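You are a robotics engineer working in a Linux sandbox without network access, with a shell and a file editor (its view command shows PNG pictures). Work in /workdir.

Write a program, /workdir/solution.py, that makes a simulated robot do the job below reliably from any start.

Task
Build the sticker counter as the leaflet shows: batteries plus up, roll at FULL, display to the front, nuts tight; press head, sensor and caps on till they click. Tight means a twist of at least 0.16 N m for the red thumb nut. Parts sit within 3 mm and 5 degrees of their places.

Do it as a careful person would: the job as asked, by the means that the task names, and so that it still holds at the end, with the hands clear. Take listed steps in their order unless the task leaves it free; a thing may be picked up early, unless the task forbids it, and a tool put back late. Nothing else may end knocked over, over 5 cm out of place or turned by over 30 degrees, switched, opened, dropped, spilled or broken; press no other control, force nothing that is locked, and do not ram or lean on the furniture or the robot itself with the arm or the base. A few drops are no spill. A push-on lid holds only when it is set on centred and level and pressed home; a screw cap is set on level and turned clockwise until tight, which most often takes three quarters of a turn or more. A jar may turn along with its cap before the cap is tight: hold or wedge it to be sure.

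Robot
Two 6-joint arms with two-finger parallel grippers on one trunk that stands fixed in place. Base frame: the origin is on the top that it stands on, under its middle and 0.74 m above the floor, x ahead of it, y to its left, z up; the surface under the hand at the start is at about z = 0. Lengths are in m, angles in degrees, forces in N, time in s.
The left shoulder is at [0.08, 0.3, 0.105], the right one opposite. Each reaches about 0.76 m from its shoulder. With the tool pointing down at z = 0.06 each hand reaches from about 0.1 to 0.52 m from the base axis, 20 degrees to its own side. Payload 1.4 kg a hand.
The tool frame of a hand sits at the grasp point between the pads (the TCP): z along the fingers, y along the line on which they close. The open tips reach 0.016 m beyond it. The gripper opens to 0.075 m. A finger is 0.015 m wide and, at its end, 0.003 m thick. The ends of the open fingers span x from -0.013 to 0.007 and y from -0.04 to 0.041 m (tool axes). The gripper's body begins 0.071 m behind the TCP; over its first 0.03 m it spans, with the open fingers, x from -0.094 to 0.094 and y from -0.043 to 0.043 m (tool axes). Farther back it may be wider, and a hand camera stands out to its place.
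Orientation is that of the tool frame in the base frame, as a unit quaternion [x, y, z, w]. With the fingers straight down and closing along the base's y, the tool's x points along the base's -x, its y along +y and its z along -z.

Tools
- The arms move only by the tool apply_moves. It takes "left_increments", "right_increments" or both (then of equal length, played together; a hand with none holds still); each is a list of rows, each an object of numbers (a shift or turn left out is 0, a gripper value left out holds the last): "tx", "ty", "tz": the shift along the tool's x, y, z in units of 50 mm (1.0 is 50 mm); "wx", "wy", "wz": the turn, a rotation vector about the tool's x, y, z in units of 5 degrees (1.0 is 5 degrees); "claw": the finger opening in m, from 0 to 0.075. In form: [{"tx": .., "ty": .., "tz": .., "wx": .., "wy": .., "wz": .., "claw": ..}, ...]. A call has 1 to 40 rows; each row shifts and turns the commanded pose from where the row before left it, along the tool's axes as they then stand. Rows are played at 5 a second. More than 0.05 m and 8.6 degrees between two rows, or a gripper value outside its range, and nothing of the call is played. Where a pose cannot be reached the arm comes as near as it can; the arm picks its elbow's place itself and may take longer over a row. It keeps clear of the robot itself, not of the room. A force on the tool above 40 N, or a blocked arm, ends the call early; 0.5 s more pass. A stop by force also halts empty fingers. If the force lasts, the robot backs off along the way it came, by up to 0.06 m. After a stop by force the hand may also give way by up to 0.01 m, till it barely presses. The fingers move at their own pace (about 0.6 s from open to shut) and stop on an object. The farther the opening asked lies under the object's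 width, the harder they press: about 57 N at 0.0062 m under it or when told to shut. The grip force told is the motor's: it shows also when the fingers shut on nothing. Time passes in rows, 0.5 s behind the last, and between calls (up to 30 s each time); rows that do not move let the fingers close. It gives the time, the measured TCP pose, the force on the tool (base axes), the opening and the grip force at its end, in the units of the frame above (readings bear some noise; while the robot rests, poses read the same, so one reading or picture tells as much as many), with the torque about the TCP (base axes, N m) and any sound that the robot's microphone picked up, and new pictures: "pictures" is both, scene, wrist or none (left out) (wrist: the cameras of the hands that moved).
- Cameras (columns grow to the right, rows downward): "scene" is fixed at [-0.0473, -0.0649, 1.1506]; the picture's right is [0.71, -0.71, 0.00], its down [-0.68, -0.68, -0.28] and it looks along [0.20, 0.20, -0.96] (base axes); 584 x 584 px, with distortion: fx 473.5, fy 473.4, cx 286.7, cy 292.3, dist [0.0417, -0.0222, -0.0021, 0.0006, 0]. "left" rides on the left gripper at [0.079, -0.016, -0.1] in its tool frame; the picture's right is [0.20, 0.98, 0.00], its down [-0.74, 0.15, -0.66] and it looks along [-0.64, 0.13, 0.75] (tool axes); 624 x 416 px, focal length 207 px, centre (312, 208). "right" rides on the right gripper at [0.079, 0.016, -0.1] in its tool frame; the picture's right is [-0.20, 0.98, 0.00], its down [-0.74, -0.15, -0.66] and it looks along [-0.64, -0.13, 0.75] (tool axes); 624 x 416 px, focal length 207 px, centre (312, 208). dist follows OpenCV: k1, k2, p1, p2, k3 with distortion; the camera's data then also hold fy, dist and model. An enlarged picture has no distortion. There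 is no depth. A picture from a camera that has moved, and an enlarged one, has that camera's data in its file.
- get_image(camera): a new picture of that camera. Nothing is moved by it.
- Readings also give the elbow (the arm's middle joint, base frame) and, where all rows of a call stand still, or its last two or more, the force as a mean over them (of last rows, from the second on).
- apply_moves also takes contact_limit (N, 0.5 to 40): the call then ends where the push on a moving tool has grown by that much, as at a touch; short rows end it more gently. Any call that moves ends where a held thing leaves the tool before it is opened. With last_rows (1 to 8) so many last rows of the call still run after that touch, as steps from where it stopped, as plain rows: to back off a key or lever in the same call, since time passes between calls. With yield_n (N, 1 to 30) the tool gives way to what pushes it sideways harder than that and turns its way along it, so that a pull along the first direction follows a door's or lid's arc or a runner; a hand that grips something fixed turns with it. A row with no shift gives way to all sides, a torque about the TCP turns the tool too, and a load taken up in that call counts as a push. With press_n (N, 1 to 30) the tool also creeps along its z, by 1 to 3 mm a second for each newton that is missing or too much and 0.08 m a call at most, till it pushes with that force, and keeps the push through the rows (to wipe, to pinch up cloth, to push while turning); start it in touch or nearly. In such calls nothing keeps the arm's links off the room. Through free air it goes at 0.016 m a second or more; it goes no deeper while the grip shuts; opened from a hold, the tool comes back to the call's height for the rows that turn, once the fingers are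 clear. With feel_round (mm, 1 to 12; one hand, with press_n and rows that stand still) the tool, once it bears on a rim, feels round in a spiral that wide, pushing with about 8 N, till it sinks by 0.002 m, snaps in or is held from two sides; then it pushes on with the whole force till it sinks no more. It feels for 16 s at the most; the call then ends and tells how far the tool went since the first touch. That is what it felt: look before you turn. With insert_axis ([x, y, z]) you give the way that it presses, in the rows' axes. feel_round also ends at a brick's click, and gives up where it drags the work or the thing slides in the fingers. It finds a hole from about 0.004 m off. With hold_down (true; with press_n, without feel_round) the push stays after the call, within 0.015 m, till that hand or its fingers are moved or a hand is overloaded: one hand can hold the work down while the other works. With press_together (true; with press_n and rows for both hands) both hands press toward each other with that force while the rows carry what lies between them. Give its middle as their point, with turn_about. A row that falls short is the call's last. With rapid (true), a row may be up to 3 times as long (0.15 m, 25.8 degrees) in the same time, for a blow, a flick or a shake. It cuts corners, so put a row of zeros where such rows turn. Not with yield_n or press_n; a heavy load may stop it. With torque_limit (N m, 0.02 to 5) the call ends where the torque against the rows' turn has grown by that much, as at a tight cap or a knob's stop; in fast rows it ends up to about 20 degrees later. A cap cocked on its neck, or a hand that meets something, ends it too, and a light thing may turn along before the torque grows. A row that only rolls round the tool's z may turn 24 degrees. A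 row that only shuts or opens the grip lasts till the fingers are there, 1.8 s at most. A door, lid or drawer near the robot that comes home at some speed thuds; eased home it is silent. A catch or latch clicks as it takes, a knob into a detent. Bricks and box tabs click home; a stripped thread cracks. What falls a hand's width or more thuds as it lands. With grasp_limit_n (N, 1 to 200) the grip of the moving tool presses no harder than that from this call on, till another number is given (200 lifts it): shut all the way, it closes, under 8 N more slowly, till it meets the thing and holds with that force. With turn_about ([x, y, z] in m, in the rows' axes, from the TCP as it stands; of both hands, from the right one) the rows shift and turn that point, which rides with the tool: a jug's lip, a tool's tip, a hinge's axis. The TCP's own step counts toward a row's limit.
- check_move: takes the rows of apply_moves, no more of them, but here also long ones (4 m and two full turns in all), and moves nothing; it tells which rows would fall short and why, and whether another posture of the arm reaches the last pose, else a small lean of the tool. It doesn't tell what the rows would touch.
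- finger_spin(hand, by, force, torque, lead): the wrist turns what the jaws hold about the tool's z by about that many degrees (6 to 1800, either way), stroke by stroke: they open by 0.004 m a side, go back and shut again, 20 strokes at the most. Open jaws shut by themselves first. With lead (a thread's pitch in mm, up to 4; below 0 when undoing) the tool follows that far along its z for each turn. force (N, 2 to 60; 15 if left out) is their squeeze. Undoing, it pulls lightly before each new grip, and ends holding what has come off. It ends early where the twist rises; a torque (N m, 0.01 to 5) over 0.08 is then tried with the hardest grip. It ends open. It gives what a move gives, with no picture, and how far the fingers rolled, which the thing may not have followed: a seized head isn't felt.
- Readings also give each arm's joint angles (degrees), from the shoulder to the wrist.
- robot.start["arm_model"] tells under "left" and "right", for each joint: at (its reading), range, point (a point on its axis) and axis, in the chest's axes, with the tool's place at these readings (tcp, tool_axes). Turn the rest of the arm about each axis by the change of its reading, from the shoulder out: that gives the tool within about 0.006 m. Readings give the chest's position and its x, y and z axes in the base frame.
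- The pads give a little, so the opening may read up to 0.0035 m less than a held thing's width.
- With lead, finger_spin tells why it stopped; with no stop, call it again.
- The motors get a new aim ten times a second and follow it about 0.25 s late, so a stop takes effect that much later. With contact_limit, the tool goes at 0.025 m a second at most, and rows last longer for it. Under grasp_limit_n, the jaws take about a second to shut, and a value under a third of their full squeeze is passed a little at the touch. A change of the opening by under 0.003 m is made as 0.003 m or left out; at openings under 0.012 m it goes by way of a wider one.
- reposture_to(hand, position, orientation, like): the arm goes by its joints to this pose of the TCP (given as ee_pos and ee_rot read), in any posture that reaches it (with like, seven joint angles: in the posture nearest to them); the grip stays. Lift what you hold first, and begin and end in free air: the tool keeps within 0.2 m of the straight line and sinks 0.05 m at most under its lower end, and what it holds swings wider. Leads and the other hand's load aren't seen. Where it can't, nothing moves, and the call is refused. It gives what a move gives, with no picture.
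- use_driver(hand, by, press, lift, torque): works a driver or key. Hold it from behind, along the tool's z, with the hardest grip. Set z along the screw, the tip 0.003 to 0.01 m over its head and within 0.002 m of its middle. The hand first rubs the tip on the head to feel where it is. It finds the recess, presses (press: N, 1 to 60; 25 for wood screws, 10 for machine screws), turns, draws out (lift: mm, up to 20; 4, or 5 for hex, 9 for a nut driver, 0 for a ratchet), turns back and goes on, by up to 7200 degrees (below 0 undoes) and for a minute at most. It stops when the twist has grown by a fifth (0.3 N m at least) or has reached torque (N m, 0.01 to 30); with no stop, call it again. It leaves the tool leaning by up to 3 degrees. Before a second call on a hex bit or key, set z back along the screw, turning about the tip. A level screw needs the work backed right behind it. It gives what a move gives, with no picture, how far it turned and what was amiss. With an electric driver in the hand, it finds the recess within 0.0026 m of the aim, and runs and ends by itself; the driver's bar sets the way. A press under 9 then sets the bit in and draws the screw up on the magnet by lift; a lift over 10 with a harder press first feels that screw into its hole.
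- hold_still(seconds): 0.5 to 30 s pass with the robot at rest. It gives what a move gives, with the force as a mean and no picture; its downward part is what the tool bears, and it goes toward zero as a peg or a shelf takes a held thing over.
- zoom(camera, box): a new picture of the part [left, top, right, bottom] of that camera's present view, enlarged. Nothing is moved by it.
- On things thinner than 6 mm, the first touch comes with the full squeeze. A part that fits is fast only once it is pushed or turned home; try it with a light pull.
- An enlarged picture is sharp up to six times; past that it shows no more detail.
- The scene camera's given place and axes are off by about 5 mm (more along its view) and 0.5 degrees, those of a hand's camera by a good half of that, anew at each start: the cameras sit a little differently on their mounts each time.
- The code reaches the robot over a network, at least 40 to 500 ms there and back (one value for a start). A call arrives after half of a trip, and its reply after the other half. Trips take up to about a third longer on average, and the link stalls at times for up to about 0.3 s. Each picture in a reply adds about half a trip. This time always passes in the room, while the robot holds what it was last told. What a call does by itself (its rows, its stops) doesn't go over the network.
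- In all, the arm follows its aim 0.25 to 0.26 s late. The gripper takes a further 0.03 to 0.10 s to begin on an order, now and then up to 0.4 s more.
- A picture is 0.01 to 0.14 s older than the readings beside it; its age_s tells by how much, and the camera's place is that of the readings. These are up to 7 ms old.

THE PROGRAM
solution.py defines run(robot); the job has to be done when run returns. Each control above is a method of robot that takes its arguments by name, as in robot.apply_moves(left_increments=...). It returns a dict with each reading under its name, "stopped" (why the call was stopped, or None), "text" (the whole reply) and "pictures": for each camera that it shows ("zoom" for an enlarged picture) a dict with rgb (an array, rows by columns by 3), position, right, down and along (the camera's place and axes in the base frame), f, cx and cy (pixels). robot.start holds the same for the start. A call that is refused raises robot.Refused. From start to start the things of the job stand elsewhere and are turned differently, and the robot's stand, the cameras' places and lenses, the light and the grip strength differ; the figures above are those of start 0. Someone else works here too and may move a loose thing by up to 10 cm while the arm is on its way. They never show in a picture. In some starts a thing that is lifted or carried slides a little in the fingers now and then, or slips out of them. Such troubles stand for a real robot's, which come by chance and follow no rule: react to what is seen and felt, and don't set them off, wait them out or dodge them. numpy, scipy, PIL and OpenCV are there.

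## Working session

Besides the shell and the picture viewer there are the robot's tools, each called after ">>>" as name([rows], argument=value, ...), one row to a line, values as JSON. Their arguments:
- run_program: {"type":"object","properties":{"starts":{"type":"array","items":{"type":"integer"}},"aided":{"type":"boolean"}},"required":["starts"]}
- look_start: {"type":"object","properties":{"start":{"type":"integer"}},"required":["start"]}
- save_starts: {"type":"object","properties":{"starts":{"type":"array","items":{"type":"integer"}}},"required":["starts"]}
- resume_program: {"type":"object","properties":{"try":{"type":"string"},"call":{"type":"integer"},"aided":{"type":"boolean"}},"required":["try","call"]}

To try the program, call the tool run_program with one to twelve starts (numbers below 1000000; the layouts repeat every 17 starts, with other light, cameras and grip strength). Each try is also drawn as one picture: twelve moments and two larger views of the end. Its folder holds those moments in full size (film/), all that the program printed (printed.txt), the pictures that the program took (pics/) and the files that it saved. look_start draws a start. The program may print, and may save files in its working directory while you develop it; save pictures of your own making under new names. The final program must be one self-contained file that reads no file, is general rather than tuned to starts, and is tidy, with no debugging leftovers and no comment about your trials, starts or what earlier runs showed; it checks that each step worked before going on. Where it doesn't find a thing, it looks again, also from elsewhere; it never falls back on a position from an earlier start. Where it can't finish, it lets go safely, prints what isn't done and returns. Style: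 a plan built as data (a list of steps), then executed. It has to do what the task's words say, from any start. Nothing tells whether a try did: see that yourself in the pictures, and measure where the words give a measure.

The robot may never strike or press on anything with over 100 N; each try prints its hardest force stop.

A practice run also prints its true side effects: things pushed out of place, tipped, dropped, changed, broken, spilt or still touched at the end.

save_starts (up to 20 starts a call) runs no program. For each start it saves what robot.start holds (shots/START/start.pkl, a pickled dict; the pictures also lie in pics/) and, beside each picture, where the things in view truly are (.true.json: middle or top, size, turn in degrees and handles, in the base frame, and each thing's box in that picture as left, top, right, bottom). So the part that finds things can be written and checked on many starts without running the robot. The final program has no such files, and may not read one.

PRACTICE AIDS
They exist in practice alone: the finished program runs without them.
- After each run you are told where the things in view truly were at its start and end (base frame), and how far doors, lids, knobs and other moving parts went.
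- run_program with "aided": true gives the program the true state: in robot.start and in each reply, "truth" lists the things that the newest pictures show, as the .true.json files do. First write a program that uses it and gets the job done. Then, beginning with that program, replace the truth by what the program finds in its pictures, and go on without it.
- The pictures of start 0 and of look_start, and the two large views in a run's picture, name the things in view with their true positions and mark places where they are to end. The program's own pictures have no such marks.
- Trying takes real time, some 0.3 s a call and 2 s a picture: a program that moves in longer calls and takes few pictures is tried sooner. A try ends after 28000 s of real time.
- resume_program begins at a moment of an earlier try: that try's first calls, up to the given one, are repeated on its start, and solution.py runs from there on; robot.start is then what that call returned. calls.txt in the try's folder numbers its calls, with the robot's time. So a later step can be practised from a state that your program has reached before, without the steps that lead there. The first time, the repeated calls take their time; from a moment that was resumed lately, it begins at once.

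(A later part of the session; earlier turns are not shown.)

```bash
cd /workdir; cat src/k_job.py src/l_run.py
```

```text
# ---------------------------------------------------------------- the job

# at: the place on the base; gates: the heights of the part's foot at which it has to pass something; seat: that at
# which it is home (all mm); finish: what is left to do there.
Step = namedtuple("Step", "name kind at gates seat finish")
PLAN = (
    [Step(f"battery {k + 1}", "battery", at, (45.6,), 20.5, "set") for k, at in enumerate(CELLS)]
    + [Step("sensor", "sensor", SOCKET, (29.5,), 20, "click"), Step("head", "head", HOLDER, (71, 45.6), 20, "click")]
    + [Step(f"bush {k + 1}", "bush", at, (100, 85.3), 20, "set") for k, at in enumerate(SPINDLES)]
    + [Step(f"platter {k + 1}", "platter", at, (100, 85.3), 32, "set") for k, at in enumerate(SPINDLES)]
    + [Step("full roll", "roll", SPINDLES[0], (100, 68), 36, "set"), Step("empty core", "core", SPINDLES[1], (100, 68), 36, "set")]
    + [Step(f"flange {k + 1}", "flange", at, (100, 85.3), 70, "set") for k, at in enumerate(SPINDLES)]
    + [Step(f"nut {k + 1}", "nut", at, (100,), 86, "tighten") for k, at in enumerate(SPINDLES)]
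    + [Step(f"roller {k + 1}", "roller", at, (78,), 34, "set") for k, at in enumerate(PINS)]
    + [Step(f"cap {k + 1}", "cap", at, (78,), 70, "click") for k, at in enumerate(PINS)]
)
# Ever wider guesses at how a part has moved in the fingers (degrees about their line, mm along the tool's x and z),
# and the fit that is good enough to stop at.
SLIDES = [(grid([0], [0, -2, 2], [0, -2, 2]), 0.6), (grid([0], [-8, -5, -2, 2, 5, 8], [-2, 1, 4, 7, 10]), 0.6),
          (grid(np.arange(-24, 25, 7), [0], [0, 4]), 0.42), (grid(np.arange(-90, 91, 9), [-5, 0, 5], [0, 4, 8]), 0)]
HOVER = 8 * MM
TRIES = 10
PITCH = 1.3  # of the nuts' thread (mm a turn)
SNUG, TIGHT = 0.2, 0.38  # the twists (N m) at which a nut is at its seat and, with the joints' friction, surely tight


def on_axis(step, height, spin=0.0):
    """The pose on the base of a step's part with its foot at a height (mm)."""
    return upright(*np.multiply([*step.at, height], MM), spin)


def rise_of(step):
    """How far the hand goes straight up from a part that it has fitted."""
    return max((step.gates[0] - step.seat) * MM + HOVER, lift_of(step.kind, np.eye(4)))


class Job(Eyes):
    def __init__(self, robot):
        super().__init__(robot)
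        self.fitted = {}
        self.subject = None  # the loose or held part of the step at hand

    def choose(self, step):
        """The loose part for a step, so that it and its like travel least."""
        parts = self.world.loose(step.kind)
        goals = [(self.world.base.T @ on_axis(s, s.seat))[:3, 3] for s in PLAN[PLAN.index(step):] if s.kind == step.kind]
        if not parts:
            raise DeadEnd(f"no {step.kind} was found")
        return min(itertools.permutations(parts),
                   key=lambda row: sum(norm(p.T[:3, 3] - g) ** 2 for p, g in zip(row, goals)) - (row[0].T[2, 3] > 0.012))[0]

    def pick(self, part, stance):
        arm, kind = self.arms[stance.arm], part.kind
        part.T, lift = stance.rest, lift_of(kind, stance.rest) * UP
        self.travel(arm, shifted(part.T @ stance.tool, lift), min(stance.opening, 0.075))
        view = self.picture(arm, part.box(0.012))
        fit = observe(kind, part.T, view, 0.01, self.world.screens([part])).fit
        note('   hover', '0 sup %.2f' % fit.support, (fit.T - part.T)[:3, 3] / MM, untwist(inv(part.T) @ fit.T)[:3] / DEG)
        dev.show(view, [(part.model, fit.T)])
        if fit.support < 0.25:
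            raise PartMoved(f"the {kind} is not where it was")
        T = fit.T
        if not stands(T):  # one view tells the depth of a fallen part poorly
            rise, sight = (middle_of(kind, T) - middle_of(kind, part.T))[2], view.T[:3, 3] - middle_of(kind, T)
            T = shifted(T, sight / sight[2] * (np.clip(rise, -4 * MM, 6 * MM) - rise))
        grasp = T @ stance.tool
        self.world.awkward.append(grasp)
        for goal, options in ((shifted(grasp, lift), {}), (shifted(grasp, 2 * MM * UP), {"contact_limit": 6})):
            if not arm.move(goal, **options):
                raise Setback(f"the fingers met something on their way to the {kind}")
            if arm.short and norm((arm.T - goal)[:3, 3]) > min(2 + 2 * len(self.world.awkward), 9) * MM:
                raise Awkward(f"the hand can't get to the {kind} this way")
        arm.settle(grasp[:3, 3], 0.8 * MM)
        arm.grip(0.0, grasp_limit_n=GRASPS[kind].force)
        note('   gripped', arm.width / MM, 'F', arm.force)
        if abs(arm.width - stance.width + 0.001) > 0.004:
            raise Setback(f"the fingers missed the {kind}")
        self.world.awkward.pop()
        part.grip, part.stance, part.width, arm.load = inv(arm.T) @ T, stance, arm.width, part
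        part.grip[1, 3] -= middle_of(kind, part.grip)[1]
        arm.shift(lift)
        arm.recentre()

    def measure_load(self, arm, view):
        """Finds how the part sits in the fingers; it may have slid or swung there."""
        part, tool, pinch = arm.load, view.T @ inv(arm.kinematics.mount), pose(None, PINCH)
        A = adjoint(inv(pinch) @ part.grip)
        prior = A.T @ spread([0.4, 1.5, 0.6], [2.5, 0.6, 2]) @ A + unspun(part.kind)
        best = (-1, None)
        for slides, enough in SLIDES:
            for swing, x, z in slides:
                T = tool @ pinch @ pose(rot([0, swing * DEG, 0]), (x * MM, 0, z * MM)) @ inv(pinch) @ part.grip
                fit = fit_edges(part.model, T, [view], prior, (3, 2, 1), spacing=4)
                best = max(best, (fit.support - 0.002 * norm([min(abs(swing), 30), x, z]), fit), key=lambda b: b[0])
            if best[0] > enough:
                break
        note('   in hand', 'sup %.2f n %d' % (best[1].support, best[1].count), untwist(inv(pinch) @ inv(tool) @ best[1].T @ inv(part.grip) @ pinch) / np.repeat([DEG, MM], 3), len(slides))
        part.grip = inv(tool) @ best[1].T
        part.T = arm.T @ part.grip

    def put_down(self, arm, stance):
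        """Lays or stands the held part on the table."""
        part, kind = arm.load, arm.load.kind
        lift = lift_of(kind, stance.rest) * UP
        self.travel(arm, shifted(stance.rest @ stance.tool, lift))
        part.T = arm.T @ part.grip
        view = arm.picture(part.box(0.006))
        self.measure_load(arm, view)
        dev.show(view, [(part.model, part.T)])
        askew = turn_onto(part.T[:3, 2], stance.rest[:3, 2])
        if norm(askew) > stance.slack + 12 * DEG:
            raise Setback(f"the {kind} has swung in the fingers")
        if norm(askew) > stance.slack + 2 * DEG:
            arm.move(pose(rot(askew - unit(askew) * stance.slack) @ arm.T[:3, :3], arm.T[:3, 3]))
        for limit in (4, 8):
            arm.shift(-(underside(kind, arm.T @ part.grip) + 8 * MM) * UP, 0.003, contact_limit=limit)
            note('   down at %.1f askew %.0f' % (underside(kind, arm.T @ part.grip) / MM, norm(askew) / DEG))
            if underside(kind, arm.T @ part.grip) < 8 * MM:
                self.let_go(arm, lift)
                part.T = settled(kind, part.T, middle_of(kind, part.T) * [1, 1, 0])
                return
        self.world.bare &= norm((MAP - part.T[:3, 3])[..., :2]) > 0.04
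        raise Setback(f"the place for the {kind} is taken")

    def let_go(self, arm, lift):
        part = arm.load
        arm.ease()
        part.T, part.grip, arm.load = arm.T @ part.grip, None, None
        arm.grip(arm.width + RELEASE)
        arm.shift(lift)
        arm.recentre()

    def sight_base(self, views, held=()):
        """The pose of the base in the measure of the hand that took the views, the first of which is a whole one."""
        world = self.world
        model, others = world.assembly(), [(part.model, part.T) for part in [*world.loose(), *held]]
        for leeway, reaches in ((1, (8, 4, 2)), (3, (20, 12, 6, 3))):
            rough = fit_edges(model, world.base.T, views[:1], spread(leeway, 4 * leeway), reaches, others)
            fit = fit_edges(model, rough.T, views, spread(0.5, 2), (3, 2, 1), others)
            note('   base', 'sup %.2f n %d' % (fit.support, fit.count), untwist(inv(world.base.T) @ fit.T) / np.repeat([DEG, MM], 3))
            for view in views[1:]: dev.show(view, others[len(others) - len(held):] + [(model, fit.T)])
            if fit.support > 0.35:
                return fit.T
        raise BaseMoved("the base is not where it was")

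    def look_down(self, arm):
        """Measures the held part and, in the same view, the base under it."""
        part = arm.load
        part.T = arm.T @ part.grip
        views = [arm.picture(), arm.picture(np.r_[part.box(0.004), [part.T[:3, 3] - 0.035 * UP]])]
        self.measure_load(arm, views[1])
        if not stands(part.T):
            raise Setback(f"the {part.kind} has swung in the fingers")
        return self.sight_base(views, [part])

    def lower(self, arm, step, base):
        """Threads the held part through its gates till it is home or sure to slide there.  Returns the base's pose as last seen."""
        part, gates, misses, jams = arm.load, list(step.gates), 0, 0
        spin = 0 if part.kind in BOXES else heading(inv(base) @ arm.T @ part.grip)
        home = step.seat + 2.5 if step.finish == "set" else step.gates[-1] - 3

        def tool(z):
            return base @ on_axis(step, z, spin) @ inv(part.grip)

        def height():
            return put(inv(base), (arm.T @ part.grip)[:3, 3])[2] / MM

        def say(what): off = inv(base @ on_axis(step, 0)) @ arm.T @ part.grip; note('   %s %.1f' % (what, height()), off[:2, 3] / MM, 'tilt', off[:2, 2] / DEG, 'F', arm.force, 'w %.1f' % (arm.width / MM))
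        while misses < 15 and jams < 4:
            last = len(gates) == 1
            if misses % 5 < 2:
                arm.move(tool(gates[0] + 3))
                if last and not misses + jams:
                    base = self.look_down(arm)
                arm.settle(tool(gates[0] + 2.5)[:3, 3], 0.5 * MM if last else 1.0 * MM)
                say('over')
            else:
                arm.rub(tool(gates[0])[:3, 3], (0.7 * (misses % 5) - 0.1 + 0.12 * (misses // 5)) * MM)
                say('rubbed')
            way = ((step.seat - 6 if last else gates[1] + 3) - height()) * MM * base[:3, 2]
            if arm.shift(way, 0.002, contact_limit=5) and not last:
                gates, misses = gates[1:], 0
                continue
            say('stopped at')
            if home < height() and (misses % 5 in (0, 4) or height() < gates[0] - 1.5):
                base = self.look_down(arm)
                say('seen')
            if home < height() < gates[0] - 1.5:
                arm.press(10, 4)
                arm.ease()
                say('pushed to')
            if height() <= home or (jams and step.finish == "set" and height() < step.gates[-1] - 5):
                return base
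            if height() < gates[0] - 1.5:
                gates = [height(), *[gate for gate in gates[1:] if gate < height() - 4]]
                misses, jams = 0, jams + 1
            else:
                misses += 1
        raise Setback(f"the {part.kind} did not go in")

    def click(self, arm, step):
        """Presses the held part on till it clicks."""
        for force in (28, 28, 30):
            if "snap" not in arm.sounds:
                arm.press(force, 10)
                arm.ease()
        if "snap" not in arm.sounds:
            raise Setback(f"the {step.kind} did not click")

    def height_of(self, step, part, view, base, heights):
        """The height (mm), near one of the heights, at which a view shows a part in a step's place; infinite if it doesn't."""
        others = self.world.screens([part])
        prior = spread([0.3, 0.3, 1], [0.8, 0.8, 3]) + unspun(part.kind)
        fit = max((fit_edges(part.model, base @ on_axis(step, z), [view], prior, (3, 2, 1), others, 4) for z in heights),
                  key=lambda fit: fit.support)
        note('   placed', 'sup %.2f n %d col %.2f' % (fit.support, fit.count, match(part.kind, fit.T, np.zeros((1, 3)), view, others).score[0]), put(inv(base @ on_axis(step, step.seat)), fit.T[:3, 3]) / MM)
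        dev.show(view, [(part.model, fit.T)])
        return put(inv(base), fit.T[:3, 3])[2] / MM if fit.support > (0.33 if part.kind == "nut" else 0.42) else np.inf

    def take_as_fitted(self, step, part, height):
        """Books a part that was seen at a height in a step's place, if that is low enough."""
        if height < (step.gates[0] if step.finish == "tighten" else step.seat + 4):
            self.fitted[step], self.subject = part, None
            part.seat = on_axis(step, height if step.finish == "tighten" else step.seat)
            self.world.move_base(self.world.base.T)
        return step in self.fitted

    def insert(self, step, stance):
        arm, part = self.arms[stance.arm], self.subject
        hover = (step.gates[0] - step.seat) * MM + HOVER
        self.travel(arm, shifted(stance.rest @ stance.tool, hover * UP))
        arm.sounds = ""
        base = self.lower(arm, step, self.look_down(arm))
        self.world.move_base(base)
        if step.finish == "click":
            self.click(arm, step)
            part.clicked = True
        self.let_go(arm, rise_of(step) * UP)
        near = put(inv(base), part.T[:3, 3])[2] / MM if step.finish == "tighten" else step.seat
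        height = self.height_of(step, part, self.picture(arm, part.box(0.012)), base, near + np.array([0, -3, 3]))
        if not self.take_as_fitted(step, part, height):
            raise Setback(f"the {part.kind} is not seen in its place")

    def tighten(self, step):
        """Screws a nut down stroke by stroke, tightens it in small steps, and sees that it is at its seat."""
        nut, opening = self.fitted[step], width_of("nut", 0) + RELEASE
        arm, lean, spins = plan_strokes(self.world, self.arms, nut, self.world.base.T @ on_axis(step, step.seat))
        note('   strokes', arm.side, lean / DEG, spins[[0, -1]] / DEG)
        base, middle = self.world.base.T, len(spins) // 2

        def tool(above, spin):
            return tool_at("nut", base @ on_axis(step, step.seat + above), spin, lean)

        self.travel(arm, tool(30, spins[middle]), opening)
        base = self.sight_base([arm.picture(), arm.picture(nut.box(0.03))])
        arm.move(tool(30, spins[middle]))
        if not arm.move(tool(3, spins[middle]), contact_limit=8):
            raise Setback("the fingers met something on their way to the nut")
        reached, snug, tight = middle, False, False
        for _ in range(int(24 * np.pi / np.ptp(spins))):
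            arm.play([arm.aim_for(tool(3, spin)) for spin in spins[reached::-1]])
            arm.recentre()
            arm.settle(tool(3, spins[0])[:3, 3], 1.2 * MM)
            arm.grip(0.0, grasp_limit_n=40 if snug else 20)
            if abs(arm.width - width_of("nut", 0)) > 4 * MM:
                raise Setback("the fingers missed the nut")
            turns = np.arange(3, 90, 3) * DEG if snug else spins[0] - spins[1:]
            aims = [arm.aim_for(tool(2.5 - PITCH * turn / (2 * np.pi), spins[0] - turn)) for turn in turns[turns <= np.ptp(spins)]]
            if snug:
                snug = tight = arm.wring(aims, TIGHT)
            else:
                snug = not arm.play(aims, torque_limit=SNUG)
            reached = int(abs(wrap(spins - heading(inv(base) @ arm.T) + np.pi)).argmin())
            note('   stroke', reached, 'twist %.2f' % arm.twist, (arm.T - tool(3, spins[reached]))[:3, 3] / MM, arm.force)
            arm.grip(opening)
            if tight:
                break
        arm.play([arm.aim_for(tool(4, spin)) for spin in np.linspace(spins[reached], spins[middle], abs(reached - middle) + 1)])
        arm.move(tool(30, spins[middle]))
        views = [arm.picture(), self.picture(arm, nut.box(0.03))]
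        nut.seat = on_axis(step, step.seat)
        self.world.move_base(base)
        height = self.height_of(step, nut, views[1], self.sight_base(views), step.seat + np.arange(0, 11, 2.5))
        if not tight or height > step.seat + 4:
            raise Setback("the nut is not tight")

    def bring(self, step):
        """Takes a part to its place, by way of the table if one grasp won't do."""
        part = self.subject = self.choose(step)
        for _ in range(6):
            goal = self.world.base.T @ on_axis(step, step.seat)
            carry = plan_carry(self.world, self.arms, part, goal, rise_of(step))
            self.pick(part, carry.start)
            if np.array_equal(carry.end.rest, goal):
                return self.insert(step, carry.end)
            self.put_down(self.arms[carry.end.arm], carry.end)
            if not stands(carry.start.rest):
                views = self.inspect(part)
                if part not in self.world.parts:
                    break
                if part.kind == "head":
                    self.find_display(part, views)
        raise Setback(f"the {part.kind} is not ready to be fitted")

    def check_place(self, step, part):
        """Looks from two sides whether a part is on the axis of its step, and books it there."""
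        for along in self.world.base.T[:3, 1::-1].T:
            views = self.look_at(put(self.world.base.T @ on_axis(step, step.seat), 0.7 * part.height * UP), part.radius + 0.04, along)
            if views:
                base = self.sight_base(views)
                height = self.height_of(step, part, views[1], base, np.arange(step.seat, step.gates[0], 3.5))
                if np.isfinite(height):
                    part.T = self.world.base.T @ on_axis(step, height)
                    self.world.parts.append(part)
                    if step.finish != "click" or part.clicked:
                        self.take_as_fitted(step, part, height)
                    return True
        return False

    def empty_hands(self):
        """Backs both hands out and puts down what they still hold."""
        for arm in self.arms:
            if arm.load:
                arm.load.T = arm.T @ arm.load.grip
            arm.back_out()
        for arm in self.arms:
            if arm.load:
                self.put_down(arm, plan_unload(self.world, self.arms, arm))

    def recover(self, step, setback):
        """Empties the hands and finds out where the base and the step's part are now."""
        world, part = self.world, self.subject
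        if isinstance(setback, BaseMoved):
            for arm in self.arms:
                arm.back_out()
            self.find_base()
        was_held = any(arm.holds() for arm in self.arms)
        self.empty_hands()
        if was_held or step in self.fitted or isinstance(setback, Awkward):
            return
        self.upset = part is not None and not (isinstance(setback, PartMoved) and stands(part.T))
        if part in world.parts:
            part.grip, self.last_seen[part.kind] = None, middle_of(part.kind, part.T)
            world.parts.remove(part)
            if norm((inv(world.base.T @ on_axis(step, 0)) @ part.T)[:2, 3]) < 0.03 and self.check_place(step, part):
                return
        self.search(step.kind)

    def do(self, step):
        if step not in self.fitted:
            self.bring(step)
        if step.finish == "tighten":
            self.tighten(step)

    def persist(self, step):
        """Does a step, and after a setback recovers and tries again, unless it gets nowhere.  Tells whether it was done."""
        self.subject, self.world.awkward, setbacks = None, [], []
        while len(setbacks) < TRIES and sum(isinstance(setback, DeadEnd) for setback in setbacks) < 4:
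            try:
                if setbacks:
                    self.recover(step, setbacks[-1])
                self.do(step)
                return True
            except Setback as setback:
                setbacks.append(setback)
                print(f"{step.name}: {setback}")
                dev.setback(self, step, setback)
        return False

    def leave(self):
        """Lets go of everything and takes the hands out of the way."""
        for _ in range(3):
            try:
                self.empty_hands()
                for arm in self.arms:
                    self.travel(arm, look_pose(arm.side, *PARK), 0.0)
                return
            except Setback as setback:
                print(f"leaving: {setback}")


def run(robot):
    job, steps = Job(robot), list(PLAN)
    for _ in range(3):
        try:
            job.survey()
            break
        except Setback as setback:
            print(f"survey: {setback}")
    while job.world.base is not None and steps and job.persist(steps[0]):
        print(f"{steps.pop(0).name}: done")
    job.leave()
    print("Not done: " + ", ".join(step.name for step in steps) if steps else "The sticker counter is built.")
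```

```bash
cd /workdir; cat dev.py; echo ------; cat chk.py; echo -----; cat sv.py; echo ----; cat st.py; echo ---; cat tq.py; echo; cat f.sh; ls runs | tail -40; cat t.py
```

```text
import pickle,glob,os,json,numpy as np,cv2
np.set_printoptions(precision=2,suppress=True,linewidth=200)
def rd(f): return cv2.imread(f)[...,::-1].copy()
def load(d,pics=True):
    """start, calls of a recorded try, with the pictures put back"""
    start,log=pickle.load(open(d+'/rec.pkl','rb'))
    files=sorted(glob.glob(d+'/pics/*.png'),key=lambda f:int(os.path.basename(f).split('_')[0]))
    first=[f for f in files if os.path.basename(f).startswith('000')];files=[f for f in files if f not in first]
    for c,p in start.get('pictures',{}).items():
        if os.path.exists(f'{d}/pics/000_{c}.png'): p['file']=f'{d}/pics/000_{c}.png';p['rgb']=rd(p['file'])
    n=sum(len(r.get('pictures',{})) for _,_,r in log if isinstance(r,dict));files=files[len(files)-n:] if n else []
    for name,kw,r in log:
        if isinstance(r,dict):
            for c,p in r.get('pictures',{}).items():
                f=next(f for f in files if f.endswith(c+'.png'));files.remove(f);p['file']=f
                if pics: p['rgb']=rd(f)
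    return start,log
class Replay:
    class Refused(Exception): pass
    class End(BaseException): pass
    def __init__(s,d,stop=None): s.start,s.log=load(d,False);s.i=0;s.stop=stop or len(s.log)
    def __getattr__(s,name):
        def call(**kw):
            if s.i>=s.stop: raise s.End()
            n,k,r=s.log[s.i];s.i+=1
            if n!=name: raise s.End(f'call {s.i}: {n} recorded, {name} asked')
            if isinstance(r,str): raise s.Refused(r)
            r=dict(r);r['pictures']={c:dict(p,rgb=rd(p['file'])) for c,p in r.get('pictures',{}).items()}
            return r
        return call
def truth(s):
    a={}
    for c in ['scene','left','right']:
        for x in json.load(open(f'/workdir/shots/{s%17}/pics/000_{c}.true.json'))['things']: a[(x['name'],tuple(x['centre']))]=x
    return list(a.values())
------
import sys,re,collections
from dev import *
for d in sorted(glob.glob('runs/%s_start*'%sys.argv[1]),key=lambda d:int(d.split('start')[1])):
    st,log=pickle.load(open(d+'/rec.pkl','rb'));out=[];H=collections.Counter();fm=0
    for i,(n,kw,r) in enumerate(log):
        if isinstance(r,str): out.append('%d %s'%(i+1,r[:60]));continue
        t=r.get('text','')
        for m in re.findall(r'[^.\n]*(?:leant|lean|rests on|blocked|fell short|falls short)[^.\n]*',t): out.append('%d %s'%(i+1,m[:110]))
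        if r.get('heard'): H[r['heard'][:28]]+=1
        for s in('left','right'):
            if s+'_ft_force' in r and 'press_n' not in kw:
                f=np.linalg.norm(r[s+'_ft_force'])
                if f>fm: fm,at=f,i+1
    print(d[5:],'Fmax %.0f at %d'%(fm,at),dict(H),*out,sep='\n    ' if out else ' ')
-----
import sys
from lib import *
for d in sorted(glob.glob('runs/%s_start*'%sys.argv[1]),key=lambda d:int(d.split('start')[1])):
    try: job=state(d+'/state00.pkl')
    except Exception as e: print(d,e);continue
    print(d.split('/')[1],job.calls,'missing',job.missing(FIND_ORDER))
----
import sys,glob,re,collections,numpy as np
np.set_printoptions(precision=2,suppress=True,linewidth=220)
S=collections.defaultdict(lambda:collections.defaultdict(list))
def nums(l): return [float(x) for x in re.findall(r'-?\d+\.?\d*(?:e[-+]?\d+)?',l.split('] ',1)[1])]
for f in sorted(glob.glob(f'runs/{sys.argv[1]}_*/notes.txt')):
    kind=None
    for l in open(f):
        m=re.match(r'\[\d+\] ([A-Z ]+?)( \d)?$',l.strip())
        if m: kind=m.group(1).split()[-1].lower();S[kind]['pecks'].append(0);continue
        if kind is None or '] ' not in l: continue
        w=l.split()
        if len(w)<3: continue
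        if w[1]=='stopped' and w[2]=='at': S[kind]['pecks'][-1]+=1
        elif w[1]=='hover': S[kind]['hover'].append(nums(l)[0]);S[kind]['hsup'].append(nums(l)[1]);S[kind]['hz'].append(nums(l)[4])
        elif w[1]=='in': S[kind]['hand'].append(nums(l)[0])
        elif w[1]=='base' and w[2]=='sup': S[kind]['base'].append(nums(l)[0])
        elif w[1]=='placed': x=nums(l);S[kind]['psup'].append(x[0]);S[kind]['pcol'].append(x[2]);S[kind]['pz'].append(x[5])
        elif w[1]=='gripped': S[kind]['w'].append(nums(l)[0])
keys=sys.argv[2].split(',') if len(sys.argv)>2 else None
for kind,d in S.items():
    print(kind,'pecks',''.join('%x'%min(p,15) for p in d['pecks']),' '.join(f"{k} {np.min(v):.2g}/{np.percentile(v,15):.2g}/{np.median(v):.2g}/{np.max(v):.3g}" for k,v in d.items() if k!='pecks' and v and (not keys or k in keys)))
---
import sys,re
from dev import *
for d in sorted(glob.glob('runs/%s_start*'%sys.argv[1]),key=lambda d:int(d.split('start')[1])):
    st,log=pickle.load(open(d+'/rec.pkl','rb'));out=[]
    for i,(n,kw,r) in enumerate(log):
        if 'torque_limit' in kw:
            s='left' if 'left_increments' in kw else 'right'
            out.append(('%.2f'%r[s+'_moment'][2])+('*' if r['stopped'] else ''))
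            if r['stopped']: msg=r['stopped']
    print(d[5:],' '.join(out))
print(msg)

f () 
{ 
    awk -v a=$2 -v b=$3 '{n=substr($1,2,length($1)-2)+0} n>=a&&n<=b' runs/$1/notes.txt | grep -v "found\|display" | sed "s/{'contact_limit': \(.\)}/cl\1/; s/np.float64//g; s/  */ /g; s/\[ /[/g; s/the force on the tool changed.*F/F/" | cut -c1-${W:-170}
}
019_start24
019_start3
020_start3
021_start1
021_start10
021_start11
021_start12
021_start13
021_start2
021_start4
021_start5
021_start6
021_start7
021_start8
021_start9
022_start36
022_start38
022_start39
022_start40
022_start41
022_start42
022_start43
022_start44
022_start45
022_start46
022_start47
022_start48
023_start36
024_start0
024_start1
024_start10
024_start11
024_start2
024_start3
024_start4
024_start5
024_start6
024_start7
024_start8
024_start9
from lib import *
ims=[]
for s,p in ((11,(494,-540)),(4,(517,-146)),(9,(474,-274)),(5,(261,187)),(6,(422,265)),(1,(500,0))):
    w=state('runs/024_start%d/state00.pkl'%s).world;w.chart();c=cell_of(np.array(p)*MM)
    im=np.dstack([w.bare*200,w.broad*120+w.bare*200,w.clutter*255]).clip(0,255).astype(np.uint8).copy();cv2.circle(im,(int(c[1]),int(c[0])),5,(255,0,0),1)
    ims.append(im[::-1,::-1]);print(s,w.bare[c],w.broad[c])
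cv2.imwrite('v/a.png',np.vstack([np.hstack(ims[i:i+2]) for i in (0,2,4)])[...,::-1])
```

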